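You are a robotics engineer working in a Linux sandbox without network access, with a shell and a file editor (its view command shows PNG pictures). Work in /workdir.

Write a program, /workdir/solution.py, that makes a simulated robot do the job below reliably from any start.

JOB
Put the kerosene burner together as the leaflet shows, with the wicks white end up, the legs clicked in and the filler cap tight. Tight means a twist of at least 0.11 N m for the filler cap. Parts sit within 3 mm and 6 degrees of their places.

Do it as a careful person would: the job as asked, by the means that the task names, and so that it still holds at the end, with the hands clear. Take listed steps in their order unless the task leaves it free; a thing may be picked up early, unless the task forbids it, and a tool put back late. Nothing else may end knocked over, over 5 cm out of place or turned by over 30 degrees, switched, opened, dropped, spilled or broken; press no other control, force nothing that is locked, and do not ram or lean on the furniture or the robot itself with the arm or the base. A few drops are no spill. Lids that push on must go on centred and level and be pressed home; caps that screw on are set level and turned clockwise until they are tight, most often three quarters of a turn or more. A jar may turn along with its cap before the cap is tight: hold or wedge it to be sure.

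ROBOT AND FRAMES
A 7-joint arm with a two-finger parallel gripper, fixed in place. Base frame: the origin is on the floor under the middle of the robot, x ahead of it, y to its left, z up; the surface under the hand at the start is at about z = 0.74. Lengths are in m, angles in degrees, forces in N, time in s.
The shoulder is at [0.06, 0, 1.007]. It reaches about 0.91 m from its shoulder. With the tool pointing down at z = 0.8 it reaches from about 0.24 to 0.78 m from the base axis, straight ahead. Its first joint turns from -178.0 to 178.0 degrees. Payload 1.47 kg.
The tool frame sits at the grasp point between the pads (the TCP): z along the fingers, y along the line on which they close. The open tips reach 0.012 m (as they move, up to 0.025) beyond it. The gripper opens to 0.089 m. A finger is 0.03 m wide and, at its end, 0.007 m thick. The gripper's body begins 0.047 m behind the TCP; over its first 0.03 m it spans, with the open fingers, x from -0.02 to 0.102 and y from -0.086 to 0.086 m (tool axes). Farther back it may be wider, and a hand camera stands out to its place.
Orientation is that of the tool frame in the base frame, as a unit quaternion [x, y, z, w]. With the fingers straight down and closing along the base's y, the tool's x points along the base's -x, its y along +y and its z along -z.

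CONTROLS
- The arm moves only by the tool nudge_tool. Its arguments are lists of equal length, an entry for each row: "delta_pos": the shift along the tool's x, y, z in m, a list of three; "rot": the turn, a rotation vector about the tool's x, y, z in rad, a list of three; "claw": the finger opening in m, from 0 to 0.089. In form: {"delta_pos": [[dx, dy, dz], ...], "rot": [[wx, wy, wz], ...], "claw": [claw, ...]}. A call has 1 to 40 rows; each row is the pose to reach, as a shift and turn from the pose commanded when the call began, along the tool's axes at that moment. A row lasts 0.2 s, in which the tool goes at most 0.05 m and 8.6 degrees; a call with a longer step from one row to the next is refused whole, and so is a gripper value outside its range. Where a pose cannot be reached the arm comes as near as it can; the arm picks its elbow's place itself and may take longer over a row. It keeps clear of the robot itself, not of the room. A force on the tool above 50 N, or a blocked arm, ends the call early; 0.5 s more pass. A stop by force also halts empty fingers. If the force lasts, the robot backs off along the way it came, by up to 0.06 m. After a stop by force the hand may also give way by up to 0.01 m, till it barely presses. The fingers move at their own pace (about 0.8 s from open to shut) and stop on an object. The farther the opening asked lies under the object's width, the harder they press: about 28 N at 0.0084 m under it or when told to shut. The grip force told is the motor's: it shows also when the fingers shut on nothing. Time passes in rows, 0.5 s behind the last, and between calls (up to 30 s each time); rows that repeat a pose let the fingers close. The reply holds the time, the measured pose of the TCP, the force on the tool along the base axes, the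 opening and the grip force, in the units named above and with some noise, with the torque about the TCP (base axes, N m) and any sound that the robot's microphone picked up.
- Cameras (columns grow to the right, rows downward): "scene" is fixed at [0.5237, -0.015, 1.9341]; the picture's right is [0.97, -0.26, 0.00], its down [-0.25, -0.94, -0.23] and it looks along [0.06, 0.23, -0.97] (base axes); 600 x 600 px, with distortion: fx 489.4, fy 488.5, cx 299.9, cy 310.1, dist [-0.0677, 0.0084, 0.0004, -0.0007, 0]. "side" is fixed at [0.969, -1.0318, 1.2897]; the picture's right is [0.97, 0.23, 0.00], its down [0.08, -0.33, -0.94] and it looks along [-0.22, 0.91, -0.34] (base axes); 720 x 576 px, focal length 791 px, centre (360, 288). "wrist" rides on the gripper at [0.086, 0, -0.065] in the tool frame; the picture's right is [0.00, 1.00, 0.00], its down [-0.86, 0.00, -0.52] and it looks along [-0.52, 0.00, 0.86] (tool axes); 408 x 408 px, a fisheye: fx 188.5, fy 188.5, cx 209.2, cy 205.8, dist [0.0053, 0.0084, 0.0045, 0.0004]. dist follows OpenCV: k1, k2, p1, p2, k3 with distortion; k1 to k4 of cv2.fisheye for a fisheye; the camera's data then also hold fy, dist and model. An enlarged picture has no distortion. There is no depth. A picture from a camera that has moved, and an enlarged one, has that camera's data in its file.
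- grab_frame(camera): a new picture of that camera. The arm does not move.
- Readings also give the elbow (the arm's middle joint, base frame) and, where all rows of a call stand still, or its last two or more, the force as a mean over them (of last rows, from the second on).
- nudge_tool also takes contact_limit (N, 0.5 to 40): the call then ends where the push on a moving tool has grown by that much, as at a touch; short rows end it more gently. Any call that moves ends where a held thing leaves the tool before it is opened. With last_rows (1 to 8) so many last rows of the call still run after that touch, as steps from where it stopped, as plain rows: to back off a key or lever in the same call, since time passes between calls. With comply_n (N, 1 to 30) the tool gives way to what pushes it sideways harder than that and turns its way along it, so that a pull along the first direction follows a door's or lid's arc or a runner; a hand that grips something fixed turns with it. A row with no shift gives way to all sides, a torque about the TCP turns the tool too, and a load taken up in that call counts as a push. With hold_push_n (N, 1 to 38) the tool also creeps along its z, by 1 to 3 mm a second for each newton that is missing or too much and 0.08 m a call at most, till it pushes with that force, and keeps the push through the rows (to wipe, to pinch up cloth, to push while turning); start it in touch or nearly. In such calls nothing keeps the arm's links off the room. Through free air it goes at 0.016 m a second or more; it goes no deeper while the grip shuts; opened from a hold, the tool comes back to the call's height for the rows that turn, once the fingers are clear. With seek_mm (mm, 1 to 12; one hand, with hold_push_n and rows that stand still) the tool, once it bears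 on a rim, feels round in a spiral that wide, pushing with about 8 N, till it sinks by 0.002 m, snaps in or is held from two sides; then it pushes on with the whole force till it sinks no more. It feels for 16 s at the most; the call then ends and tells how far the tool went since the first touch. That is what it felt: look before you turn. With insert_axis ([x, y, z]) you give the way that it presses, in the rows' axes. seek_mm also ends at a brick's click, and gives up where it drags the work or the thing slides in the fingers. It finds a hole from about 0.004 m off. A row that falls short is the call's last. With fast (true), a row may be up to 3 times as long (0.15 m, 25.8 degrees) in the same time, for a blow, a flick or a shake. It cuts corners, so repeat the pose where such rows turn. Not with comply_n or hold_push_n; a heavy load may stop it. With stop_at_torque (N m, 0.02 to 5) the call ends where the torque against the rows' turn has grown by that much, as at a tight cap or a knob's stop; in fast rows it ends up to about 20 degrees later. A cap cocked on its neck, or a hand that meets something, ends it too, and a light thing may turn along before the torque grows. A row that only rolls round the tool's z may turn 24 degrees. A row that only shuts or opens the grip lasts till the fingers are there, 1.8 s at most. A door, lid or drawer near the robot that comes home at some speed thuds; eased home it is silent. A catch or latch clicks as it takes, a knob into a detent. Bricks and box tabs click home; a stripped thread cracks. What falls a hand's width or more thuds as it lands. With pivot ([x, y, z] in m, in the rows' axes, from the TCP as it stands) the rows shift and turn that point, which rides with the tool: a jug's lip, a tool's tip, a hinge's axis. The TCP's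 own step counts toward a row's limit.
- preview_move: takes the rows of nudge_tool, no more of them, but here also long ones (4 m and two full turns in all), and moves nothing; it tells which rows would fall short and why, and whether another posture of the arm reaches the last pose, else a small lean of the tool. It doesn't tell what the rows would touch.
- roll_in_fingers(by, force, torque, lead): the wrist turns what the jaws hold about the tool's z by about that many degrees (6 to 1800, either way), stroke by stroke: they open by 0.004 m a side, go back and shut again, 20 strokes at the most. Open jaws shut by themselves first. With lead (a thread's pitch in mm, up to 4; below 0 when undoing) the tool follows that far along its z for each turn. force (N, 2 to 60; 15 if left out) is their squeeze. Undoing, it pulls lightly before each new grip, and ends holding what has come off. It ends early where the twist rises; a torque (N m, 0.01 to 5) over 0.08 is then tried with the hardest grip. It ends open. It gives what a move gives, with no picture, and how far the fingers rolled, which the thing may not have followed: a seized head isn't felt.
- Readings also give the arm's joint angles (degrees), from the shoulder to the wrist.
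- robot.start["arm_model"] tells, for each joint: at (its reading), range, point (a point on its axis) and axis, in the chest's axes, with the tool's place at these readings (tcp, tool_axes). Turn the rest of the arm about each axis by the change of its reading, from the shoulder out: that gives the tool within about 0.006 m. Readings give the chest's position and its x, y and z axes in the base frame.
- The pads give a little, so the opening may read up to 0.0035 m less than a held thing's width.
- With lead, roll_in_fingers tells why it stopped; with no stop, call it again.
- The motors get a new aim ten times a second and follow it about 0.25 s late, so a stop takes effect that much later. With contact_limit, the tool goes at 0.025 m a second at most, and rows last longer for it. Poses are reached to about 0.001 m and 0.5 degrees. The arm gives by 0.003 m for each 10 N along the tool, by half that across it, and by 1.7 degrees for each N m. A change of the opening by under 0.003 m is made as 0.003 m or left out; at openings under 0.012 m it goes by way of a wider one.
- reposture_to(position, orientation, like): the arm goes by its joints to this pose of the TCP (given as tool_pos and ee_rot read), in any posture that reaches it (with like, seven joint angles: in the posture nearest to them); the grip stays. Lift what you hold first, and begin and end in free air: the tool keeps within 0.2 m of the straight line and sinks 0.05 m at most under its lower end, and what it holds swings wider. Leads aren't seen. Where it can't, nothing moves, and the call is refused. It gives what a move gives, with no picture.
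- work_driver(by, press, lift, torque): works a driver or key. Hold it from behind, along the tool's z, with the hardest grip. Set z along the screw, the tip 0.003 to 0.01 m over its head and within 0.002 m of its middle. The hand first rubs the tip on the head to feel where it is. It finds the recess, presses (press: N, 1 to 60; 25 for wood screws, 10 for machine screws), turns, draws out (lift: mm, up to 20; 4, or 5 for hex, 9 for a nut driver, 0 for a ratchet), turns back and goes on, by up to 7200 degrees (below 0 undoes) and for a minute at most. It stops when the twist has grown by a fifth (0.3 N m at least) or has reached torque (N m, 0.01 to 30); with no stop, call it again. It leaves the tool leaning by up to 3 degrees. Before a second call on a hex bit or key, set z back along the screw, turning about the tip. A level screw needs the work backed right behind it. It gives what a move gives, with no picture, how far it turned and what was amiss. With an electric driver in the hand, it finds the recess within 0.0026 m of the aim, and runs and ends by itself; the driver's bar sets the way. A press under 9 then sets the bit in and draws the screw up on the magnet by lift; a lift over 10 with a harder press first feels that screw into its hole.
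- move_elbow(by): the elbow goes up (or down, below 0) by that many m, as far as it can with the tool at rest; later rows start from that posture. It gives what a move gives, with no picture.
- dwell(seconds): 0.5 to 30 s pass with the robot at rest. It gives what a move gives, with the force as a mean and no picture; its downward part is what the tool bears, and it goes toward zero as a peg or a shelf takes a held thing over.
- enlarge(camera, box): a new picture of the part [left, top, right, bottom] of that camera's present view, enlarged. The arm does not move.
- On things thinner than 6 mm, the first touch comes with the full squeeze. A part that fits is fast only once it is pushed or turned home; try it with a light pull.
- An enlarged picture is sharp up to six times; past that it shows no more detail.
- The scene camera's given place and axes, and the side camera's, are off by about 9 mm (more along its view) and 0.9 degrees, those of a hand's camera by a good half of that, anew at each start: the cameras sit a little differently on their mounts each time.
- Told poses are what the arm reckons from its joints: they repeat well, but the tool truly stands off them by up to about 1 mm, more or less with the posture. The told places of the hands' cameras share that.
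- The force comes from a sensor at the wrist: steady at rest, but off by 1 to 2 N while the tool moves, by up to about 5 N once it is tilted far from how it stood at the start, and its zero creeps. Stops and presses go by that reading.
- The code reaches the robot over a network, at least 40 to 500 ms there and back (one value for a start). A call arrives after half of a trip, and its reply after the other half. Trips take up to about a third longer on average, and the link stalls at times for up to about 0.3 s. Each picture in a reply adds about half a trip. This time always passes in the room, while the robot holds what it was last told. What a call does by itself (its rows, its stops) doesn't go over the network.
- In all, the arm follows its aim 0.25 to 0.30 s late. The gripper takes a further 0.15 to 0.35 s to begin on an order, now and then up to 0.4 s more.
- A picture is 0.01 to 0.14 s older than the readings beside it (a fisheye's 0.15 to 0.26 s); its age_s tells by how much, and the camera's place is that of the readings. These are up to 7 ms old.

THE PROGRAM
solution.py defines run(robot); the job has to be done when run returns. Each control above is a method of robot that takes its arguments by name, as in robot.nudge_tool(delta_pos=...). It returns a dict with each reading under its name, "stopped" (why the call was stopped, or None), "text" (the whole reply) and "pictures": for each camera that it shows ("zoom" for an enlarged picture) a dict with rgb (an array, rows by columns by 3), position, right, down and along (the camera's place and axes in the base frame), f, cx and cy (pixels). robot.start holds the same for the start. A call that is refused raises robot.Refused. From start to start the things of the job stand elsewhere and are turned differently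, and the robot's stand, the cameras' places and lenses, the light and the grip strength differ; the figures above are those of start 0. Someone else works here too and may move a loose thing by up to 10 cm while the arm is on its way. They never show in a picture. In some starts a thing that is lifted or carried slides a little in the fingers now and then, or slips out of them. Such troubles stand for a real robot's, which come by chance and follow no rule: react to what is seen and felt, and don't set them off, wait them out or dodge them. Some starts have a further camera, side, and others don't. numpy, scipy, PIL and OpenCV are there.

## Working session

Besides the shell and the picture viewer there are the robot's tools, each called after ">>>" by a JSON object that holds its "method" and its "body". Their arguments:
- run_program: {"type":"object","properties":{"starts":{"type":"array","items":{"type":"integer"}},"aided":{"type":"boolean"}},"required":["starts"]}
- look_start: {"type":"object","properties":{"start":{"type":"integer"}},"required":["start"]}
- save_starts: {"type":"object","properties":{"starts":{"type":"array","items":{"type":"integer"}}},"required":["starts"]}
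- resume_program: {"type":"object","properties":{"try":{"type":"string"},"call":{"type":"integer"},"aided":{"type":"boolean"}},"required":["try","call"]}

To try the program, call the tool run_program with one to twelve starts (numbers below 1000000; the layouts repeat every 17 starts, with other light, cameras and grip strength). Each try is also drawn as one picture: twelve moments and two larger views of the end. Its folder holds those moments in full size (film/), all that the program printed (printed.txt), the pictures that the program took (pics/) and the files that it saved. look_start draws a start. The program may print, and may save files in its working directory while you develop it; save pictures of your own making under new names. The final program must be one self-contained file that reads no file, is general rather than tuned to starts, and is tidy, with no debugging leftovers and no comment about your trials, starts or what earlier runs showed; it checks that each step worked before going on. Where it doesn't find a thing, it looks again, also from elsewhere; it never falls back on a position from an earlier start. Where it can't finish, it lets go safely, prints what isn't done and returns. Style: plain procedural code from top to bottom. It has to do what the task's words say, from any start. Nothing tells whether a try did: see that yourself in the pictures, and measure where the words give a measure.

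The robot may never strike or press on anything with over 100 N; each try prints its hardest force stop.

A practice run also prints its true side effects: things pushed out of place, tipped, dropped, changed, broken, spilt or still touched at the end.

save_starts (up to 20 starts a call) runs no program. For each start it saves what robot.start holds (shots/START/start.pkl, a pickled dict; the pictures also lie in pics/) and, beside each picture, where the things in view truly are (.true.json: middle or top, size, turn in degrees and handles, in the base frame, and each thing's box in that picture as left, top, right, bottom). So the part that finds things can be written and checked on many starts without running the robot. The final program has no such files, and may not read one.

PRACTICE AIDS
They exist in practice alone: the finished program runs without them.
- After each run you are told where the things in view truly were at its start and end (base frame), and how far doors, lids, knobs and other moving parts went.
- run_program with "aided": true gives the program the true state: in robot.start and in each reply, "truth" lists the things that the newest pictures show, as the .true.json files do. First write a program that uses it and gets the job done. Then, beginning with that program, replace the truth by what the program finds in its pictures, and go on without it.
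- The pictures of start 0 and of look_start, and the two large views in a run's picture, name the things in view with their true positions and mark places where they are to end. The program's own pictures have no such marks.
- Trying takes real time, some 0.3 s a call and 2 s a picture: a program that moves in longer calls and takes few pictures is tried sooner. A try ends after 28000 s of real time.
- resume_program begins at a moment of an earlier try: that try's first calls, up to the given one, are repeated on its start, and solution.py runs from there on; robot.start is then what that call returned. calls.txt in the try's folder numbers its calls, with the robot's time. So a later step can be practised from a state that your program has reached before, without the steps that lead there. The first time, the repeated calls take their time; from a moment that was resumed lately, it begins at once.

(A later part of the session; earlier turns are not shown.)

```bash
cd /workdir; cat x_topple.py; for r in runs/016_start0 runs/016_start5 runs/016_start7; do echo == $r; grep -v -E "cal|find " $r/log.txt | cut -c1-170 | head -70; done
```

```text
def run(robot):
    vars(S).update(robot=robot, mount=np.eye(4), scene_error=np.eye(4), table=TABLE_HEIGHT, hand_tint=None,
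                   tank=None, board=None, loose=[], fitted=[], homes=[], load=None, claw=OPEN, tight=False)
    note(robot.start)
    S.aim = S.at.copy()
    S.camera = inverse(S.at) @ view_of(robot.start['pictures']['wrist']).told
    rng = np.random.default_rng(int(S.at[0, 3] * 1e5))
    persist(learn_camera)
    seat = dict(seats())

    def state(kind):
        return [(np.round(t['centre'], 3).tolist(), t['tilt']) for t in robot.grab_frame(camera='scene')['truth']
                if t['name'].startswith(NAMES[kind]) and (t['tilt'] > 3 or COUNTS[kind] == 1)]

    for kind in ('inner', 'leg', 'outer', 'leg', 'jacket', 'wick'):
        try:
            survey()
            take(kind, seat[kind])
            move(raised(S.aim, 0.0 if kind in ('leg', 'wick') else 0.0))
            load = S.at @ S.load[1]
            for _ in range(400):
                axis = np.array([*polar(1, rng.uniform(0, 6.28)), 0])
                spot = load[:3, 3] * (1, 1, 0) + (*rng.normal(0, 0.04, 2), S.table)
                want = pose(spot, turn(axis * (22 if SHAPES[kind].foot else 75 if kind != "inner" else 50) * DEG) @ load[:3, :3])
                P = hull_points(kind, want)
                want = raised(want, S.table + (0.022 if SHAPES[kind].foot else 0.002) - P[:, 2].min())
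                tool = want @ inverse(S.load[1])
                P = hull_points(kind, want)
                if (reach_cost([tool, raised(tool, 0.05)]) < 2 and crowding_cost(tool, S.way.hold.width + 0.02, pillars(things_but())) < 2
                        and abs(tool[2, 1]) < 0.7 and gaps(P, np.zeros(len(P)), pillars(things_but())).min() > 0.003):
                    break
            else:
                say('NO TOPPLE', kind)
                set_down(S.way.start)
                continue
            go_above(unleaned(tool)); travel(tool)
            S.load = None
            set_fingers(S.way.hold.width + 0.03)
            move(S.aim @ pose(-0.03 * UP))
            survey()
            print('TOPPLED', kind, state(kind), end=' ')
            say('TOPPLED', kind, state(kind))
            if COUNTS[kind] == 1:
                S.loose = [t for t in S.loose if t.kind != kind]
            else:
                S.loose = [t for t in S.loose if t.kind != kind] + [Bag(kind=kind, frame=f) for k, f in truth_standing(robot, kind)]
            stand_up(find_fallen(kind))
            park(0)
            print('->', state(kind))
            say('RESULT', kind, state(kind))
        except Mishap as m:
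            print('MISHAP', m)
            say('MISHAP', m)
            if S.load:
                try:
                    set_down(S.way.start)
                except Mishap:
                    break
        except Exception:
            import traceback
            print(traceback.format_exc()[-800:])
            break
    finish_log()


def truth_standing(robot, kind):
    return [(kind, upright(*t['centre'][:2], t['foot_top_z'][0])) for t in robot.grab_frame(camera='scene')['truth']
            if t['name'].startswith(NAMES[kind]) and t['tilt'] < 5]
== runs/016_start0
[4] #0 scene
[4] survey [('spreader', [0.853, -0.157]), ('cap', [0.559, 0.087]), ('ring', [0.885, 0.083]), ('jacket', [0.338, 0.641]), ('outer', [0.571, 0.518]), ('inner', [0.269, 0.5
[52] mount [2.8 3.2 2.3] [0.633 0.274 0.74 ] [0.82 0.81 0.85 0.87 0.93 0.61 0.9 ]
[59] #8 scene
[59] survey [('spreader', [0.851, -0.151]), ('cap', [0.557, 0.091]), ('ring', [0.883, 0.087]), ('jacket', [0.336, 0.645]), ('outer', [0.569, 0.524]), ('inner', [0.269, 0.
[75] #9 wide inner
[79] #10 near inner 0.84 [ 1.289  0.45  -0.065]
[85] gripped inner 0.0508 28.20 lean 0
[108] #11 scene
[108] survey [('spreader', [0.851, -0.151]), ('cap', [0.557, 0.091]), ('ring', [0.883, 0.087]), ('jacket', [0.336, 0.645]), ('outer', [0.569, 0.524]), ('leg', [0.666, 0.0
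[108] TOPPLED inner [([0.261, 0.328, 0.766], 90)]
[108] lying? inner 0.71 [0.267, 0.324]
[108] lying? inner 0.64 [-0.042, 0.552]
[108] lying? inner 0.63 [1.323, 0.057]
[108] MISHAP the inner flame tube was not found
[113] #12 scene
[113] survey [('spreader', [0.851, -0.151]), ('cap', [0.557, 0.091]), ('ring', [0.883, 0.087]), ('jacket', [0.336, 0.645]), ('outer', [0.569, 0.524]), ('leg', [0.666, 0.0
[124] #13 wide leg
[128] #14 near leg 0.93 [-0.055  0.263 -0.059]
[134] gripped leg 0.0148 27.90 lean 0
[153] #15 scene
[153] survey [('spreader', [0.851, -0.151]), ('cap', [0.557, 0.091]), ('ring', [0.883, 0.087]), ('jacket', [0.336, 0.645]), ('outer', [0.569, 0.524]), ('leg', [0.744, -0.
[153] TOPPLED leg [([0.595, 0.114, 0.748], 90)]
[153] lying? leg 1.19 [0.597, 0.111]
[166] #16 lying1 leg [0.596, 0.11]
[175] #17 lying2 leg 0.41 90.00
[175] rising 11.07 [90, (121, np.float64(0.175)), (59, np.float64(0.174))]
[194] gripped leg 0.0148 28.10 lean 90
[194] joints [   9.5   31.2    1.9  109.6   -1.6   39.2 -119.6]
[213] #18 down
[216] set down 0 [ 0.379 -0.124  0.467] [ -35.5   52.4   14.   102.8   89.1   78.  -154.5]
[232] RESULT leg []
[234] #19 scene
[234] survey [('spreader', [0.851, -0.151]), ('cap', [0.557, 0.091]), ('ring', [0.883, 0.087]), ('jacket', [0.336, 0.645]), ('outer', [0.569, 0.524]), ('leg', [0.744, -0.
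[251] #20 wide outer
[260] #21 near outer 0.75 [-0.278  0.048 -0.173]
[266] gripped outer 0.005 27.00 lean 0
[270] NO TOPPLE outer
[275] #22 down
[279] set down 0 [0.228 0.06  0.102] [ 53.2  55.7 -16.1  59.2  14.7  66.6  60.2]
[287] #23 scene
[287] survey [('spreader', [0.851, -0.151]), ('cap', [0.557, 0.091]), ('ring', [0.883, 0.087]), ('jacket', [0.336, 0.645]), ('outer', [0.567, 0.524]), ('leg', [0.666, 0.0
[298] #24 wide leg
[301] #25 near leg 0.93 [ 0.207 -0.194  0.018]
[307] gripped leg 0.0148 27.90 lean 0
[321] HEARD ['heard: thud']
[326] #26 scene
[326] survey [('spreader', [0.851, -0.151]), ('cap', [0.557, 0.091]), ('ring', [0.883, 0.087]), ('jacket', [0.336, 0.645]), ('outer', [0.567, 0.524]), ('leg', [0.744, -0.
[326] TOPPLED leg [([0.573, 0.057, 0.008], 90)]
[326] lying? leg 0.75 [0.765, -0.045]
[338] #27 lying1 leg [0.725, -0.072]
[345] #28 lying2 leg 0.00 0.00
[345] lying? leg 0.69 [0.723, -0.009]
[345] lying? leg 0.64 [0.744, -0.027]
[345] MISHAP the burner leg was not found
[351] #29 scene
[351] survey [('spreader', [0.851, -0.151]), ('cap', [0.557, 0.091]), ('ring', [0.883, 0.087]), ('jacket', [0.336, 0.645]), ('outer', [0.567, 0.524]), ('leg', [0.744, -0.
[369] #30 wide jacket
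[372] #31 near jacket 0.80 [-0.214 -0.025 -0.063]
[378] gripped jacket 0.0047 26.20 lean 0
[401] #32 scene
[401] survey [('spreader', [0.851, -0.151]), ('cap', [0.557, 0.091]), ('ring', [0.883, 0.087]), ('jacket', [0.578, 0.521]), ('leg', [0.744, -0.04]), ('leg', [0.705, -0.01
[401] TOPPLED jacket [([0.283, 0.652, 0.801], 90)]
[401] lying? jacket 1.02 [0.279, 0.645]
[420] #33 lying1 jacket [0.296, 0.647]
[430] #34 lying2 jacket 0.41 89.99
[430] rising 1.21 [-55, (-6, np.float64(0.222)), (-85, np.float64(0.039))]
[445] gripped jacket 0.0043 26.00 lean 55
[445] joints [ 84.6  28.8 -20.1 115.  -61.2   8.5  62.4]
[464] #35 down
== runs/016_start5
[3] #0 scene
[3] survey [('spreader', [0.776, -0.144]), ('cap', [0.728, -0.058]), ('ring', [0.826, 0.13]), ('jacket', [0.412, 0.688]), ('outer', [0.517, 0.52]), ('inner', [0.277, 0.48
[56] mount [ 3.4  1.8 -5.6] [0.582 0.253 0.74 ] [0.67 0.83 0.79 0.86 0.91 0.56 0.78]
[62] #8 scene
[62] survey [('spreader', [0.778, -0.168]), ('cap', [0.728, -0.08]), ('ring', [0.828, 0.108]), ('jacket', [0.413, 0.665]), ('outer', [0.517, 0.497]), ('inner', [0.278, 0.
[78] #9 wide inner
[82] #10 near inner 0.10 [-6.4 -6.4 -0. ]
[87] #11 wide inner
[87] moved inner 0.06
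[91] #12 wide inner
[94] #13 near inner 0.77 [ 0.337  0.104 -0.005]
[101] gripped inner 0.0515 27.90 lean 0
[124] #14 scene
[124] survey [('spreader', [0.778, -0.168]), ('cap', [0.728, -0.08]), ('ring', [0.828, 0.108]), ('jacket', [0.412, 0.665]), ('outer', [0.518, 0.497]), ('leg', [0.68, -0.0
[124] TOPPLED inner [([0.227, 0.475, 0.766], 90)]
[124] lying? inner 0.79 [0.218, 0.479]
[142] #15 lying1 inner [0.227, 0.477]
[152] #16 lying2 inner 0.52 90.01
[152] rising 0.18 [-50, (47, np.float64(0.322)), (-1, np.float64(0.035))]
[169] gripped inner 0.0512 27.50 lean 50
[169] joints [  64.3   17.9   -3.6  134.4   87.4   32.4 -133.6]
[186] #17 down
[190] set down 0 [ 0.  -0.   1.5] [ 64.   58.5   6.7  60.5  -3.4 111.4   3.6]
[206] RESULT inner [([0.231, 0.427, 0.775], 180)]
[208] #18 scene
[208] survey [('spreader', [0.778, -0.168]), ('cap', [0.728, -0.08]), ('ring', [0.828, 0.108]), ('jacket', [0.412, 0.665]), ('outer', [0.521, 0.5]), ('inner', [0.224, 0.4
[219] #19 wide leg
[221] #20 near leg 0.95 [-0.572 -0.184 -0.029]
[228] gripped leg 0.0147 28.10 lean 0
[247] #21 scene
[247] survey [('spreader', [0.778, -0.168]), ('cap', [0.728, -0.08]), ('ring', [0.828, 0.108]), ('jacket', [0.413, 0.665]), ('outer', [0.517, 0.497]), ('inner', [0.224, 0
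[247] TOPPLED leg [([0.495, 0.076, 0.748], 90)]
[247] lying? leg 1.15 [0.497, 0.077]
[259] #22 lying1 leg [0.497, 0.075]
[269] #23 lying2 leg 0.48 90.00
[269] rising 2.98 [75, (156, np.float64(0.366)), (56, np.float64(0.266))]
[287] gripped leg 0.0147 27.50 lean 75
[287] joints [   7.     8.9    1.5  149.8  -37.4    9.1 -122.2]
[307] #24 down
[311] set down 0 [ 0.2 -0.2  1.6] [ -18.3   28.4   -4.2  124.2   93.4   73.6 -151.4]
[325] RESULT leg []
[328] #25 scene
[328] survey [('spreader', [0.778, -0.168]), ('cap', [0.728, -0.08]), ('ring', [0.828, 0.108]), ('jacket', [0.413, 0.665]), ('outer', [0.515, 0.497]), ('inner', [0.224, 0
[346] #26 wide outer
[350] #27 near outer 0.86 [ 0.093  0.173 -0.214]
[356] gripped outer 0.0051 26.90 lean 0
[359] NO TOPPLE outer
[365] #28 down
[369] set down 0 [0.033 0.536 0.2  ] [49.  49.4  2.4 68.7 -2.  61.9  0.6]
[378] #29 scene
[378] survey [('spreader', [0.778, -0.168]), ('cap', [0.728, -0.08]), ('ring', [0.828, 0.108]), ('jacket', [0.413, 0.665]), ('outer', [0.518, 0.497]), ('inner', [0.224, 0
[388] #30 wide leg
[391] #31 near leg 0.95 [-0.306  0.456  0.009]
[398] gripped leg 0.0147 28.40 lean 0
[417] #32 scene
[417] survey [('spreader', [0.778, -0.168]), ('cap', [0.728, -0.08]), ('ring', [0.828, 0.108]), ('jacket', [0.413, 0.665]), ('outer', [0.52, 0.497]), ('inner', [0.224, 0.
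[417] TOPPLED leg [([0.675, 0.126, 0.748], 90)]
[417] lying? leg 1.21 [0.68, 0.134]
[433] #33 lying1 leg [0.673, 0.123]
[444] #34 lying2 leg 0.47 90.01
[444] rising 30 None
[444] MISHAP there is no way to stand the burner leg up
[453] #35 scene
[453] survey [('spreader', [0.778, -0.168]), ('cap', [0.728, -0.08]), ('ring', [0.828, 0.108]), ('jacket', [0.413, 0.665]), ('outer', [0.521, 0.5]), ('inner', [0.224, 0.4
[472] #36 wide jacket
[475] #37 near jacket 0.69 [ 0.046 -0.032 -0.201]
[481] gripped jacket 0.0048 26.50 lean 0
[485] NO TOPPLE jacket
[491] #38 down
[495] set down 0 [-0.094  0.434  0.102] [ 61.2  54.9   1.3  54.3  -1.2  70.9 -78.8]
== runs/016_start7
[3] #0 scene
[3] survey [('spreader', [0.627, 0.041]), ('cap', [0.547, -0.005]), ('ring', [0.693, 0.239]), ('jacket', [0.069, 0.659]), ('outer', [0.324, 0.635]), ('inner', [0.015, 0.5
[57] mount [ 2.1 -5.  -7.7] [0.413 0.401 0.74 ] [0.91 0.89 0.81 0.92 0.94 0.68 0.91]
[64] #8 scene
[64] survey [('spreader', [0.647, 0.045]), ('cap', [0.567, -0.001]), ('ring', [0.713, 0.243]), ('jacket', [0.089, 0.663]), ('outer', [0.346, 0.641]), ('inner', [0.035, 0.
[81] #9 wide inner
[85] #10 near inner 0.85 [-0.181  0.775  0.143]
[92] gripped inner 0.0512 26.80 lean 0
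[109] HEARD ['heard: thud']
[114] #11 scene
[114] survey [('spreader', [0.647, 0.045]), ('cap', [0.567, -0.001]), ('ring', [0.713, 0.243]), ('jacket', [0.089, 0.664]), ('outer', [0.344, 0.64]), ('inner', [0.383, -0
[114] TOPPLED inner [([-0.226, 0.216, 0.026], 90)]
[114] lying? inner 0.64 [0.103, 1.024]
[114] lying? inner 0.63 [0.112, 0.625]
[114] lying? inner 0.62 [0.028, 0.946]
[114] MISHAP the inner flame tube was not found
[120] #12 scene
[120] survey [('spreader', [0.647, 0.045]), ('cap', [0.567, -0.001]), ('ring', [0.713, 0.243]), ('jacket', [0.089, 0.663]), ('outer', [0.344, 0.639]), ('inner', [0.383, -
[131] #13 wide leg
[134] #14 near leg 0.95 [0.046 0.232 0.094]
[140] gripped leg 0.0148 26.70 lean 0
[160] #15 scene
[160] survey [('spreader', [0.647, 0.045]), ('cap', [0.567, -0.001]), ('ring', [0.713, 0.243]), ('jacket', [0.089, 0.663]), ('outer', [0.344, 0.639]), ('leg', [0.389, 0.2
[160] TOPPLED leg [([0.424, 0.248, 0.747], 90)]
[160] lying? leg 1.06 [0.433, 0.254]
[174] #16 lying1 leg [0.43, 0.248]
[185] #17 lying2 leg 0.62 90.00
[185] rising 30 None
[185] MISHAP there is no way to stand the burner leg up
[192] #18 scene
[192] survey [('spreader', [0.647, 0.045]), ('cap', [0.567, -0.001]), ('ring', [0.713, 0.243]), ('jacket', [0.089, 0.664]), ('outer', [0.344, 0.64]), ('leg', [0.389, 0.21
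[210] #19 wide outer
[214] #20 near outer 0.93 [ 0.242  0.028 -0.253]
[220] gripped outer 0.0052 25.70 lean 0
[224] NO TOPPLE outer
[229] #21 down
[233] set down 0 [ 0.601  0.1   -0.3  ] [ 69.3  54.7   0.3  59.3  -0.2  66.  -11. ]
[242] #22 scene
[242] survey [('spreader', [0.647, 0.045]), ('cap', [0.567, -0.001]), ('ring', [0.713, 0.243]), ('jacket', [0.089, 0.663]), ('outer', [0.346, 0.638]), ('leg', [0.389, 0.2
[253] #23 wide leg
[253] moved leg 0.14
[258] #24 wide leg
[262] #25 near leg 0.95 [0.09  0.247 0.037]
[269] gripped leg 0.0148 26.80 lean 0
[288] #26 scene
[288] survey [('spreader', [0.647, 0.045]), ('cap', [0.567, -0.001]), ('ring', [0.713, 0.243]), ('jacket', [0.089, 0.663]), ('outer', [0.346, 0.639]), ('leg', [0.445, 0.2
[288] TOPPLED leg [([0.424, 0.248, 0.747], 90), ([0.384, 0.172, 0.747], 90)]
[288] lying? leg 1.04 [0.43, 0.254]
[302] #27 lying1 leg [0.428, 0.249]
[314] #28 lying2 leg 0.49 90.03
[314] rising 30 None
[314] MISHAP there is no way to stand the burner leg up
[322] #29 scene
[322] survey [('spreader', [0.647, 0.045]), ('cap', [0.567, -0.001]), ('ring', [0.713, 0.243]), ('jacket', [0.089, 0.663]), ('outer', [0.346, 0.638]), ('inner', [0.388, -
[340] #30 wide jacket
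[344] #31 near jacket 0.06 [-0.83  -0.829 -0.014]
[349] #32 wide jacket
[349] moved jacket 0.08
[355] #33 wide jacket
[361] #34 near jacket 0.85 [ 0.33  -0.5   -0.084]
[366] gripped jacket 0.0048 25.20 lean 0
[390] #35 scene
[390] survey [('spreader', [0.647, 0.045]), ('cap', [0.567, -0.001]), ('ring', [0.713, 0.243]), ('outer', [0.349, 0.638]), ('leg', [0.445, 0.272]), ('leg', [0.361, 0.138]
[390] TOPPLED jacket [([0.34, 1.107, 0.801], 90)]
[390] lying? jacket 0.70 [0.145, 1.016]
[390] lying? jacket 0.69 [0.31, 1.058]
[390] lying? jacket 0.69 [0.118, 1.043]
[390] MISHAP the burner jacket was not found
[398] #36 scene
[398] survey [('spreader', [0.647, 0.045]), ('cap', [0.567, -0.001]), ('ring', [0.713, 0.243]), ('outer', [0.349, 0.638]), ('leg', [0.445, 0.272]), ('leg', [0.361, 0.138]
```

>>> {"method": "run_program", "body": {"starts": [54,70,71,72,73,74,75,76,77,78,79,80], "aided": true}}

```text
start 54: the program ran to its end; ended at 940 s after 411 calls; force stops 0; side effects: none; picture: runs/017_start54/film.png
truly, at the start (base frame, m): kerosene tank middle [0.625, 0.26, 0.788], turned -53.0 degrees; wick tube middle [0.324, 0.35, 0.771], turned -40.0 degrees; wick tube middle [0.356, 0.323, 0.771], turned -40.0 degrees; wick tube middle [0.388, 0.296, 0.771], turned -40.0 degrees; wick tube middle [0.35, 0.382, 0.771], turned -40.0 degrees; wick tube middle [0.383, 0.355, 0.771], turned -40.0 degrees; wick tube middle [0.415, 0.328, 0.771], turned -40.0 degrees; inner flame tube middle [0.323, 0.549, 0.775], turned -19.0 degrees; outer flame tube middle [0.469, 0.436, 0.778], turned 52.0 degrees; burner jacket middle [0.512, 0.602, 0.788], turned 134.0 degrees; flame spreader middle [0.865, -0.17, 0.752], turned -33.0 degrees; pot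 ring middle [0.877, 0.088, 0.756], turned -40.0 degrees; burner leg middle [0.659, 0.023, 0.813], turned -33.0 degrees; burner leg middle [0.701, -0.004, 0.813], turned -33.0 degrees; burner leg middle [0.743, -0.031, 0.813], turned -33.0 degrees; filler cap middle [0.489, 0.124, 0.748], turned 172.0 degrees
truly, at the end (base frame, m): kerosene tank middle [0.626, 0.26, 0.788], turned -53.0 degrees; wick tube middle [0.664, 0.266, 0.833], turned -45.0 degrees; wick tube middle [0.651, 0.235, 0.833], turned -91.0 degrees; wick tube middle [0.644, 0.294, 0.833], turned -120.0 degrees; wick tube middle [0.608, 0.289, 0.833], turned -48.0 degrees; wick tube middle [0.595, 0.257, 0.833], turned -3.0 degrees; wick tube middle [0.617, 0.23, 0.833], turned -107.0 degrees; inner flame tube middle [0.63, 0.262, 0.865], turned -59.0 degrees; outer flame tube middle [0.63, 0.262, 0.862], turned 27.0 degrees; burner jacket middle [0.63, 0.262, 0.866], turned 30.0 degrees; flame spreader middle [0.63, 0.263, 0.905], turned 2.0 degrees; pot ring middle [0.629, 0.262, 0.941], turned -53.0 degrees; burner leg middle [0.707, 0.321, 0.869], turned -15.0 degrees; burner leg middle [0.642, 0.166, 0.869], turned -25.0 degrees; burner leg middle [0.54, 0.3, 0.869], turned 11.0 degrees; filler cap middle [0.574, 0.185, 0.814], turned -154.0 degrees
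The burner is put together.
fitted 15 time 940.0

start 70: the program ran to its end; ended at 1011 s after 406 calls; force stops 0; side effects: none; picture: runs/017_start70/film.png
truly, at the start (base frame, m): kerosene tank middle [0.66, 0.146, 0.788], turned -133.0 degrees; wick tube middle [0.298, 0.213, 0.771], turned -56.0 degrees; wick tube middle [0.321, 0.178, 0.771], turned -56.0 degrees; wick tube middle [0.345, 0.143, 0.771], turned -56.0 degrees; wick tube middle [0.333, 0.236, 0.771], turned -56.0 degrees; wick tube middle [0.356, 0.202, 0.771], turned -56.0 degrees; wick tube middle [0.379, 0.167, 0.771], turned -56.0 degrees; inner flame tube middle [0.428, 0.251, 0.775], turned 30.0 degrees; outer flame tube middle [0.574, 0.389, 0.778], turned 119.0 degrees; burner jacket middle [0.305, 0.45, 0.788], turned -179.0 degrees; flame spreader middle [0.824, -0.287, 0.752], turned -83.0 degrees; pot ring middle [0.876, -0.085, 0.756], turned -42.0 degrees; burner leg middle [0.633, -0.084, 0.813], turned -49.0 degrees; burner leg middle [0.665, -0.122, 0.813], turned -49.0 degrees; burner leg middle [0.698, -0.16, 0.813], turned -49.0 degrees; filler cap middle [0.535, 0.002, 0.748], turned 165.0 degrees
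truly, at the end (base frame, m): kerosene tank middle [0.66, 0.146, 0.788], turned -132.0 degrees; wick tube middle [0.696, 0.136, 0.833], turned -69.0 degrees; wick tube middle [0.639, 0.118, 0.833], turned -77.0 degrees; wick tube middle [0.673, 0.111, 0.833], turned -83.0 degrees; wick tube middle [0.629, 0.151, 0.833], turned -17.0 degrees; wick tube middle [0.686, 0.169, 0.833], turned 165.0 degrees; wick tube middle [0.652, 0.176, 0.833], turned -83.0 degrees; inner flame tube middle [0.663, 0.143, 0.865], turned 1.0 degrees; outer flame tube middle [0.663, 0.144, 0.862], turned 98.0 degrees; burner jacket middle [0.662, 0.144, 0.866], turned 136.0 degrees; flame spreader middle [0.663, 0.144, 0.905], turned -55.0 degrees; pot ring middle [0.662, 0.143, 0.941], turned -132.0 degrees; burner leg middle [0.735, 0.078, 0.869], turned -26.0 degrees; burner leg middle [0.684, 0.238, 0.869], turned -19.0 degrees; burner leg middle [0.571, 0.114, 0.869], turned -54.0 degrees; filler cap middle [0.577, 0.184, 0.814], turned 155.0 degrees
The burner is put together.
fitted 15 time 1010.5

start 71: the program ran to its end; ended at 908 s after 407 calls; force stops 0; side effects: none; picture: runs/017_start71/film.png
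truly, at the start (base frame, m): kerosene tank middle [0.625, 0.26, 0.788], turned -53.0 degrees; wick tube middle [0.324, 0.35, 0.771], turned -40.0 degrees; wick tube middle [0.356, 0.323, 0.771], turned -40.0 degrees; wick tube middle [0.388, 0.296, 0.771], turned -40.0 degrees; wick tube middle [0.35, 0.382, 0.771], turned -40.0 degrees; wick tube middle [0.383, 0.355, 0.771], turned -40.0 degrees; wick tube middle [0.415, 0.328, 0.771], turned -40.0 degrees; inner flame tube middle [0.323, 0.549, 0.775], turned -19.0 degrees; outer flame tube middle [0.469, 0.436, 0.778], turned 52.0 degrees; burner jacket middle [0.512, 0.602, 0.788], turned 134.0 degrees; flame spreader middle [0.865, -0.17, 0.752], turned -33.0 degrees; pot ring middle [0.877, 0.088, 0.756], turned -40.0 degrees; burner leg middle [0.659, 0.023, 0.813], turned -33.0 degrees; burner leg middle [0.701, -0.004, 0.813], turned -33.0 degrees; burner leg middle [0.743, -0.031, 0.813], turned -33.0 degrees; filler cap middle [0.489, 0.124, 0.748], turned 172.0 degrees
truly, at the end (base frame, m): kerosene tank middle [0.626, 0.259, 0.788], turned -53.0 degrees; wick tube middle [0.663, 0.265, 0.833], turned -39.0 degrees; wick tube middle [0.65, 0.234, 0.833], turned -100.0 degrees; wick tube middle [0.642, 0.293, 0.833], turned -106.0 degrees; wick tube middle [0.608, 0.289, 0.833], turned -114.0 degrees; wick tube middle [0.594, 0.257, 0.833], turned 10.0 degrees; wick tube middle [0.615, 0.229, 0.833], turned -106.0 degrees; inner flame tube middle [0.629, 0.261, 0.865], turned -60.0 degrees; outer flame tube middle [0.629, 0.261, 0.862], turned 31.0 degrees; burner jacket middle [0.63, 0.261, 0.866], turned 30.0 degrees; flame spreader middle [0.63, 0.261, 0.905], turned 5.0 degrees; pot ring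 middle [0.629, 0.261, 0.941], turned -53.0 degrees; burner leg middle [0.706, 0.321, 0.869], turned -15.0 degrees; burner leg middle [0.641, 0.166, 0.869], turned -20.0 degrees; burner leg middle [0.539, 0.299, 0.869], turned 2.0 degrees; filler cap middle [0.573, 0.185, 0.814], turned -160.0 degrees
The burner is put together.
fitted 15 time 907.7

start 72: the program ran to its end; ended at 1018 s after 411 calls; force stops 0; side effects: none; picture: runs/017_start72/film.png
truly, at the start (base frame, m): kerosene tank middle [0.387, 0.375, 0.788], turned -37.0 degrees; wick tube middle [0.112, 0.513, 0.771], turned -38.0 degrees; wick tube middle [0.144, 0.487, 0.771], turned -38.0 degrees; wick tube middle [0.177, 0.461, 0.771], turned -38.0 degrees; wick tube middle [0.138, 0.546, 0.771], turned -38.0 degrees; wick tube middle [0.171, 0.52, 0.771], turned -38.0 degrees; wick tube middle [0.203, 0.494, 0.771], turned -38.0 degrees; inner flame tube middle [0.017, 0.59, 0.775], turned -151.0 degrees; outer flame tube middle [0.426, 0.684, 0.778], turned 93.0 degrees; burner jacket middle [0.131, 0.687, 0.788], turned -133.0 degrees; flame spreader middle [0.556, 0.023, 0.752], turned 145.0 degrees; pot ring middle [0.661, 0.205, 0.756], turned -45.0 degrees; burner leg middle [0.419, 0.144, 0.813], turned -38.0 degrees; burner leg middle [0.458, 0.114, 0.813], turned -38.0 degrees; burner leg middle [0.498, 0.083, 0.813], turned -38.0 degrees; filler cap middle [0.743, 0.062, 0.748], turned 85.0 degrees
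truly, at the end (base frame, m): kerosene tank middle [0.388, 0.374, 0.788], turned -36.0 degrees; wick tube middle [0.363, 0.398, 0.833], turned -82.0 degrees; wick tube middle [0.423, 0.391, 0.833], turned -64.0 degrees; wick tube middle [0.419, 0.357, 0.833], turned -86.0 degrees; wick tube middle [0.388, 0.343, 0.833], turned -126.0 degrees; wick tube middle [0.36, 0.364, 0.833], turned -73.0 degrees; wick tube middle [0.394, 0.412, 0.833], turned -157.0 degrees; inner flame tube middle [0.391, 0.377, 0.865], turned 162.0 degrees; outer flame tube middle [0.391, 0.376, 0.862], turned 54.0 degrees; burner jacket middle [0.391, 0.377, 0.866], turned -170.0 degrees; flame spreader middle [0.391, 0.377, 0.905], turned 177.0 degrees; pot ring middle [0.391, 0.377, 0.941], turned -36.0 degrees; burner leg middle [0.448, 0.456, 0.869], turned -6.0 degrees; burner leg middle [0.43, 0.289, 0.869], turned -24.0 degrees; burner leg middle [0.294, 0.388, 0.869], turned 1.0 degrees; filler cap middle [0.36, 0.288, 0.814], turned 128.0 degrees
The burner is put together.
fitted 15 time 1017.7

start 73: the program ran to its end; ended at 851 s after 403 calls; force stops 0; side effects: none; picture: runs/017_start73/film.png
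truly, at the start (base frame, m): kerosene tank middle [0.578, 0.25, 0.788], turned -48.0 degrees; wick tube middle [0.261, 0.317, 0.771], turned -40.0 degrees; wick tube middle [0.293, 0.29, 0.771], turned -40.0 degrees; wick tube middle [0.326, 0.263, 0.771], turned -40.0 degrees; wick tube middle [0.288, 0.349, 0.771], turned -40.0 degrees; wick tube middle [0.32, 0.322, 0.771], turned -40.0 degrees; wick tube middle [0.352, 0.295, 0.771], turned -40.0 degrees; inner flame tube middle [0.286, 0.457, 0.775], turned 137.0 degrees; outer flame tube middle [0.521, 0.49, 0.778], turned -112.0 degrees; burner jacket middle [0.422, 0.657, 0.788], turned -38.0 degrees; flame spreader middle [0.772, -0.171, 0.752], turned -89.0 degrees; pot ring middle [0.824, 0.102, 0.756], turned -48.0 degrees; burner leg middle [0.604, 0.029, 0.813], turned -42.0 degrees; burner leg middle [0.641, -0.004, 0.813], turned -42.0 degrees; burner leg middle [0.678, -0.038, 0.813], turned -42.0 degrees; filler cap middle [0.725, -0.083, 0.748], turned 76.0 degrees
truly, at the end (base frame, m): kerosene tank middle [0.578, 0.249, 0.788], turned -48.0 degrees; wick tube middle [0.604, 0.225, 0.833], turned -172.0 degrees; wick tube middle [0.615, 0.259, 0.833], turned 3.0 degrees; wick tube middle [0.592, 0.284, 0.833], turned -117.0 degrees; wick tube middle [0.57, 0.218, 0.833], turned -119.0 degrees; wick tube middle [0.558, 0.277, 0.833], turned -110.0 degrees; wick tube middle [0.547, 0.245, 0.833], turned -27.0 degrees; inner flame tube middle [0.581, 0.252, 0.865], turned 107.0 degrees; outer flame tube middle [0.581, 0.252, 0.862], turned -143.0 degrees; burner jacket middle [0.581, 0.252, 0.866], turned 10.0 degrees; flame spreader middle [0.58, 0.252, 0.905], turned -48.0 degrees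; pot ring middle [0.58, 0.251, 0.941], turned -48.0 degrees; burner leg middle [0.653, 0.316, 0.869], turned -20.0 degrees; burner leg middle [0.601, 0.157, 0.869], turned -29.0 degrees; burner leg middle [0.488, 0.282, 0.869], turned -6.0 degrees; filler cap middle [0.532, 0.17, 0.814], turned 165.0 degrees
The burner is put together.
fitted 15 time 851.2

start 74: the program ran to its end; ended at 792 s after 395 calls; force stops 0; side effects: none; picture: runs/017_start74/film.png
truly, at the start (base frame, m): kerosene tank middle [0.642, -0.172, 0.788], turned 83.0 degrees; wick tube middle [0.449, 0.092, 0.771], turned -90.0 degrees; wick tube middle [0.448, 0.05, 0.771], turned -90.0 degrees; wick tube middle [0.448, 0.008, 0.771], turned -90.0 degrees; wick tube middle [0.491, 0.092, 0.771], turned -90.0 degrees; wick tube middle [0.49, 0.05, 0.771], turned -90.0 degrees; wick tube middle [0.49, 0.008, 0.771], turned -90.0 degrees; inner flame tube middle [0.495, 0.259, 0.775], turned -135.0 degrees; outer flame tube middle [0.747, 0.056, 0.778], turned 180.0 degrees; burner jacket middle [0.631, 0.22, 0.788], turned 72.0 degrees; flame spreader middle [0.479, -0.654, 0.752], turned -16.0 degrees; pot ring middle [0.679, -0.489, 0.756], turned -93.0 degrees; burner leg middle [0.497, -0.352, 0.813], turned -92.0 degrees; burner leg middle [0.495, -0.402, 0.813], turned -92.0 degrees; burner leg middle [0.493, -0.452, 0.813], turned -92.0 degrees; filler cap middle [0.448, -0.54, 0.748], turned 89.0 degrees
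truly, at the end (base frame, m): kerosene tank middle [0.642, -0.171, 0.788], turned 83.0 degrees; wick tube middle [0.607, -0.184, 0.833], turned 173.0 degrees; wick tube middle [0.61, -0.15, 0.833], turned -82.0 degrees; wick tube middle [0.643, -0.136, 0.833], turned -105.0 degrees; wick tube middle [0.67, -0.157, 0.833], turned -172.0 degrees; wick tube middle [0.665, -0.191, 0.833], turned -133.0 degrees; wick tube middle [0.634, -0.205, 0.833], turned -113.0 degrees; inner flame tube middle [0.639, -0.171, 0.865], turned 177.0 degrees; outer flame tube middle [0.638, -0.171, 0.862], turned 159.0 degrees; burner jacket middle [0.639, -0.17, 0.866], turned 36.0 degrees; flame spreader middle [0.639, -0.171, 0.905], turned 32.0 degrees; pot ring middle [0.638, -0.171, 0.941], turned -157.0 degrees; burner leg middle [0.677, -0.26, 0.869], turned -74.0 degrees; burner leg middle [0.697, -0.093, 0.869], turned -53.0 degrees; burner leg middle [0.542, -0.159, 0.869], turned -80.0 degrees; filler cap middle [0.732, -0.154, 0.814], turned 135.0 degrees
The burner is put together.
fitted 15 time 791.8

start 75: the program ran to its end; ended at 962 s after 410 calls; force stops 0; side effects: none; picture: runs/017_start75/film.png
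truly, at the start (base frame, m): kerosene tank middle [0.415, 0.405, 0.788], turned 130.0 degrees; wick tube middle [0.201, 0.58, 0.771], turned -65.0 degrees; wick tube middle [0.219, 0.542, 0.771], turned -65.0 degrees; wick tube middle [0.236, 0.504, 0.771], turned -65.0 degrees; wick tube middle [0.239, 0.598, 0.771], turned -65.0 degrees; wick tube middle [0.257, 0.56, 0.771], turned -65.0 degrees; wick tube middle [0.274, 0.522, 0.771], turned -65.0 degrees; inner flame tube middle [0.033, 0.518, 0.775], turned -25.0 degrees; outer flame tube middle [0.345, 0.64, 0.778], turned -33.0 degrees; burner jacket middle [0.087, 0.666, 0.788], turned 8.0 degrees; flame spreader middle [0.645, 0.037, 0.752], turned 64.0 degrees; pot ring middle [0.713, 0.237, 0.756], turned -41.0 degrees; burner leg middle [0.485, 0.192, 0.813], turned -47.0 degrees; burner leg middle [0.519, 0.156, 0.813], turned -47.0 degrees; burner leg middle [0.553, 0.119, 0.813], turned -47.0 degrees; filler cap middle [0.563, -0.009, 0.748], turned 32.0 degrees
truly, at the end (base frame, m): kerosene tank middle [0.415, 0.406, 0.788], turned 130.0 degrees; wick tube middle [0.445, 0.409, 0.833], turned -76.0 degrees; wick tube middle [0.401, 0.371, 0.833], turned -24.0 degrees; wick tube middle [0.389, 0.43, 0.833], turned -77.0 degrees; wick tube middle [0.424, 0.436, 0.833], turned -159.0 degrees; wick tube middle [0.434, 0.377, 0.833], turned -113.0 degrees; wick tube middle [0.378, 0.397, 0.833], turned -81.0 degrees; inner flame tube middle [0.412, 0.404, 0.865], turned -70.0 degrees; outer flame tube middle [0.412, 0.404, 0.862], turned -32.0 degrees; burner jacket middle [0.413, 0.404, 0.866], turned -34.0 degrees; flame spreader middle [0.412, 0.404, 0.905], turned 108.0 degrees; pot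 ring middle [0.412, 0.403, 0.941], turned 11.0 degrees; burner leg middle [0.395, 0.499, 0.869], turned 8.0 degrees; burner leg middle [0.503, 0.37, 0.869], turned -15.0 degrees; burner leg middle [0.338, 0.341, 0.869], turned 8.0 degrees; filler cap middle [0.464, 0.483, 0.814], turned 82.0 degrees
Mishap: the pot ring slipped out of the fingers.
The burner is put together.
fitted 15 time 961.4

start 76: the program did not end by itself; ended at 49 s after 20 calls; force stops 0; side effects: none; picture: runs/017_start76/film.png
truly, at the start (base frame, m): kerosene tank middle [0.526, 0.18, 0.788], turned -43.0 degrees; wick tube middle [0.302, 0.317, 0.771], turned -36.0 degrees; wick tube middle [0.336, 0.292, 0.771], turned -36.0 degrees; wick tube middle [0.37, 0.267, 0.771], turned -36.0 degrees; wick tube middle [0.327, 0.351, 0.771], turned -36.0 degrees; wick tube middle [0.361, 0.326, 0.771], turned -36.0 degrees; wick tube middle [0.395, 0.301, 0.771], turned -36.0 degrees; inner flame tube middle [0.266, 0.442, 0.775], turned -28.0 degrees; outer flame tube middle [0.587, 0.45, 0.778], turned 128.0 degrees; burner jacket middle [0.35, 0.616, 0.788], turned -164.0 degrees; flame spreader middle [0.782, -0.19, 0.752], turned 11.0 degrees; pot ring middle [0.832, 0.044, 0.756], turned 64.0 degrees; burner leg middle [0.574, -0.062, 0.813], turned -26.0 degrees; burner leg middle [0.619, -0.084, 0.813], turned -26.0 degrees; burner leg middle [0.664, -0.106, 0.813], turned -26.0 degrees; filler cap middle [0.429, 0.042, 0.748], turned -81.0 degrees
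truly, at the end (base frame, m): kerosene tank middle [0.526, 0.18, 0.788], turned -43.0 degrees; wick tube middle [0.302, 0.317, 0.771], turned -36.0 degrees; wick tube middle [0.336, 0.292, 0.771], turned -36.0 degrees; wick tube middle [0.37, 0.267, 0.771], turned -36.0 degrees; wick tube middle [0.327, 0.351, 0.771], turned -36.0 degrees; wick tube middle [0.361, 0.326, 0.771], turned -36.0 degrees; wick tube middle [0.395, 0.301, 0.771], turned -36.0 degrees; inner flame tube middle [0.266, 0.442, 0.775], turned -28.0 degrees; outer flame tube middle [0.587, 0.45, 0.778], turned 128.0 degrees; burner jacket middle [0.35, 0.616, 0.788], turned -164.0 degrees; flame spreader middle [0.782, -0.19, 0.752], turned 11.0 degrees; pot ring middle [0.832, 0.044, 0.756], turned 64.0 degrees; burner leg middle [0.574, -0.062, 0.813], turned -26.0 degrees; burner leg middle [0.619, -0.084, 0.813], turned -26.0 degrees; burner leg middle [0.664, -0.106, 0.813], turned -26.0 degrees; filler cap middle [0.429, 0.042, 0.748], turned -81.0 degrees

start 77: the program did not end by itself; ended at 16 s after 10 calls; force stops 0; side effects: none; picture: runs/017_start77/film.png
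truly, at the start (base frame, m): kerosene tank middle [0.611, 0.111, 0.788], turned -39.0 degrees; wick tube middle [0.279, 0.243, 0.771], turned -60.0 degrees; wick tube middle [0.3, 0.207, 0.771], turned -60.0 degrees; wick tube middle [0.321, 0.17, 0.771], turned -60.0 degrees; wick tube middle [0.316, 0.264, 0.771], turned -60.0 degrees; wick tube middle [0.336, 0.228, 0.771], turned -60.0 degrees; wick tube middle [0.357, 0.191, 0.771], turned -60.0 degrees; inner flame tube middle [0.36, 0.514, 0.775], turned -58.0 degrees; outer flame tube middle [0.441, 0.289, 0.778], turned 122.0 degrees; burner jacket middle [0.523, 0.439, 0.788], turned 38.0 degrees; flame spreader middle [0.848, -0.274, 0.752], turned 68.0 degrees; pot ring middle [0.845, -0.025, 0.756], turned -46.0 degrees; burner leg middle [0.63, -0.132, 0.813], turned -31.0 degrees; burner leg middle [0.673, -0.157, 0.813], turned -31.0 degrees; burner leg middle [0.716, -0.182, 0.813], turned -31.0 degrees; filler cap middle [0.574, -0.091, 0.748], turned 62.0 degrees
truly, at the end (base frame, m): kerosene tank middle [0.611, 0.111, 0.788], turned -39.0 degrees; wick tube middle [0.279, 0.243, 0.771], turned -60.0 degrees; wick tube middle [0.3, 0.207, 0.771], turned -60.0 degrees; wick tube middle [0.321, 0.17, 0.771], turned -60.0 degrees; wick tube middle [0.316, 0.264, 0.771], turned -60.0 degrees; wick tube middle [0.336, 0.228, 0.771], turned -60.0 degrees; wick tube middle [0.357, 0.191, 0.771], turned -60.0 degrees; inner flame tube middle [0.36, 0.514, 0.775], turned -58.0 degrees; outer flame tube middle [0.441, 0.289, 0.778], turned 122.0 degrees; burner jacket middle [0.523, 0.439, 0.788], turned 38.0 degrees; flame spreader middle [0.848, -0.274, 0.752], turned 68.0 degrees; pot ring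 middle [0.845, -0.025, 0.756], turned -46.0 degrees; burner leg middle [0.63, -0.132, 0.813], turned -31.0 degrees; burner leg middle [0.673, -0.157, 0.813], turned -31.0 degrees; burner leg middle [0.716, -0.182, 0.813], turned -31.0 degrees; filler cap middle [0.574, -0.091, 0.748], turned 62.0 degrees

start 78: the program ran to its end; ended at 894 s after 432 calls; force stops 0; side effects: none; picture: runs/017_start78/film.png
truly, at the start (base frame, m): kerosene tank middle [0.634, -0.304, 0.788], turned -168.0 degrees; wick tube middle [0.502, 0.133, 0.771], turned -106.0 degrees; wick tube middle [0.49, 0.093, 0.771], turned -106.0 degrees; wick tube middle [0.479, 0.052, 0.771], turned -106.0 degrees; wick tube middle [0.542, 0.122, 0.771], turned -106.0 degrees; wick tube middle [0.531, 0.081, 0.771], turned -106.0 degrees; wick tube middle [0.519, 0.041, 0.771], turned -106.0 degrees; inner flame tube middle [0.458, 0.208, 0.775], turned -177.0 degrees; outer flame tube middle [0.688, -0.085, 0.778], turned -97.0 degrees; burner jacket middle [0.692, 0.197, 0.788], turned -152.0 degrees; flame spreader middle [0.425, -0.666, 0.752], turned -53.0 degrees; pot ring middle [0.598, -0.632, 0.756], turned 179.0 degrees; burner leg middle [0.412, -0.427, 0.813], turned -93.0 degrees; burner leg middle [0.409, -0.477, 0.813], turned -93.0 degrees; burner leg middle [0.406, -0.527, 0.813], turned -93.0 degrees; filler cap middle [0.454, -0.149, 0.748], turned -69.0 degrees
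truly, at the end (base frame, m): kerosene tank middle [0.634, -0.303, 0.788], turned -168.0 degrees; wick tube middle [0.669, -0.299, 0.833], turned 119.0 degrees; wick tube middle [0.624, -0.339, 0.833], turned -164.0 degrees; wick tube middle [0.601, -0.314, 0.833], turned -119.0 degrees; wick tube middle [0.612, -0.28, 0.833], turned -79.0 degrees; wick tube middle [0.646, -0.274, 0.833], turned -169.0 degrees; wick tube middle [0.658, -0.332, 0.833], turned -145.0 degrees; inner flame tube middle [0.635, -0.307, 0.865], turned 129.0 degrees; outer flame tube middle [0.636, -0.307, 0.862], turned -115.0 degrees; burner jacket middle [0.636, -0.306, 0.866], turned 141.0 degrees; flame spreader middle [0.636, -0.306, 0.905], turned -11.0 degrees; pot ring middle [0.636, -0.307, 0.941], turned -168.0 degrees; burner leg middle [0.655, -0.402, 0.869], turned -76.0 degrees; burner leg middle [0.708, -0.242, 0.869], turned -62.0 degrees; burner leg middle [0.543, -0.277, 0.869], turned -87.0 degrees; filler cap middle [0.59, -0.224, 0.814], turned -38.0 degrees
Mishap: the burner leg slipped out of the fingers.
The burner is put together.
fitted 15 time 894.3

start 79: the program ran to its end; ended at 852 s after 417 calls; force stops 0; side effects: none; picture: runs/017_start79/film.png
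truly, at the start (base frame, m): kerosene tank middle [0.568, 0.146, 0.788], turned 44.0 degrees; wick tube middle [0.243, 0.248, 0.771], turned -41.0 degrees; wick tube middle [0.275, 0.22, 0.771], turned -41.0 degrees; wick tube middle [0.307, 0.193, 0.771], turned -41.0 degrees; wick tube middle [0.27, 0.28, 0.771], turned -41.0 degrees; wick tube middle [0.302, 0.252, 0.771], turned -41.0 degrees; wick tube middle [0.334, 0.225, 0.771], turned -41.0 degrees; inner flame tube middle [0.333, 0.47, 0.775], turned 136.0 degrees; outer flame tube middle [0.47, 0.351, 0.778], turned 67.0 degrees; burner jacket middle [0.508, 0.546, 0.788], turned 149.0 degrees; flame spreader middle [0.754, -0.264, 0.752], turned 151.0 degrees; pot ring middle [0.857, 0.009, 0.756], turned -27.0 degrees; burner leg middle [0.61, -0.067, 0.813], turned -46.0 degrees; burner leg middle [0.645, -0.103, 0.813], turned -46.0 degrees; burner leg middle [0.68, -0.139, 0.813], turned -46.0 degrees; filler cap middle [0.524, -0.073, 0.748], turned 128.0 degrees
truly, at the end (base frame, m): kerosene tank middle [0.569, 0.146, 0.788], turned 44.0 degrees; wick tube middle [0.558, 0.183, 0.833], turned -94.0 degrees; wick tube middle [0.591, 0.172, 0.833], turned -12.0 degrees; wick tube middle [0.532, 0.158, 0.833], turned -47.0 degrees; wick tube middle [0.541, 0.126, 0.833], turned -34.0 degrees; wick tube middle [0.574, 0.116, 0.833], turned -56.0 degrees; wick tube middle [0.599, 0.14, 0.833], turned -3.0 degrees; inner flame tube middle [0.566, 0.15, 0.865], turned 91.0 degrees; outer flame tube middle [0.566, 0.15, 0.862], turned 41.0 degrees; burner jacket middle [0.567, 0.15, 0.866], turned 135.0 degrees; flame spreader middle [0.566, 0.149, 0.905], turned -177.0 degrees; pot ring middle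 [0.566, 0.149, 0.941], turned -76.0 degrees; burner leg middle [0.66, 0.172, 0.869], turned -28.0 degrees; burner leg middle [0.499, 0.219, 0.869], turned 2.0 degrees; burner leg middle [0.539, 0.056, 0.869], turned -23.0 degrees; filler cap middle [0.649, 0.103, 0.814], turned 136.0 degrees
The burner is put together.
fitted 15 time 852.0

start 80: the program ran to its end; ended at 920 s after 396 calls; force stops 0; side effects: none; picture: runs/017_start80/film.png
truly, at the start (base frame, m): kerosene tank middle [0.647, 0.131, 0.788], turned -35.0 degrees; wick tube middle [0.316, 0.267, 0.771], turned -43.0 degrees; wick tube middle [0.347, 0.238, 0.771], turned -43.0 degrees; wick tube middle [0.377, 0.21, 0.771], turned -43.0 degrees; wick tube middle [0.345, 0.298, 0.771], turned -43.0 degrees; wick tube middle [0.375, 0.269, 0.771], turned -43.0 degrees; wick tube middle [0.406, 0.24, 0.771], turned -43.0 degrees; inner flame tube middle [0.357, 0.399, 0.775], turned 89.0 degrees; outer flame tube middle [0.526, 0.334, 0.778], turned 177.0 degrees; burner jacket middle [0.426, 0.52, 0.788], turned 117.0 degrees; flame spreader middle [0.848, -0.278, 0.752], turned 68.0 degrees; pot ring middle [0.881, -0.066, 0.756], turned -133.0 degrees; burner leg middle [0.673, -0.141, 0.813], turned -52.0 degrees; burner leg middle [0.704, -0.18, 0.813], turned -52.0 degrees; burner leg middle [0.735, -0.219, 0.813], turned -52.0 degrees; filler cap middle [0.567, -0.05, 0.748], turned 69.0 degrees
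truly, at the end (base frame, m): kerosene tank middle [0.647, 0.131, 0.788], turned -35.0 degrees; wick tube middle [0.677, 0.113, 0.833], turned -119.0 degrees; wick tube middle [0.68, 0.148, 0.833], turned -14.0 degrees; wick tube middle [0.652, 0.168, 0.833], turned -93.0 degrees; wick tube middle [0.617, 0.12, 0.833], turned -18.0 degrees; wick tube middle [0.62, 0.154, 0.833], turned -24.0 degrees; wick tube middle [0.645, 0.099, 0.833], turned -85.0 degrees; inner flame tube middle [0.649, 0.133, 0.865], turned 45.0 degrees; outer flame tube middle [0.649, 0.133, 0.862], turned 152.0 degrees; burner jacket middle [0.649, 0.133, 0.866], turned 71.0 degrees; flame spreader middle [0.65, 0.133, 0.905], turned 44.0 degrees; pot ring middle [0.649, 0.133, 0.941], turned -35.0 degrees; burner leg middle [0.705, 0.213, 0.869], turned -19.0 degrees; burner leg middle [0.689, 0.046, 0.869], turned -39.0 degrees; burner leg middle [0.552, 0.143, 0.869], turned -13.0 degrees; filler cap middle [0.619, 0.044, 0.814], turned 131.0 degrees
The burner is put together.
fitted 15 time 919.8
```

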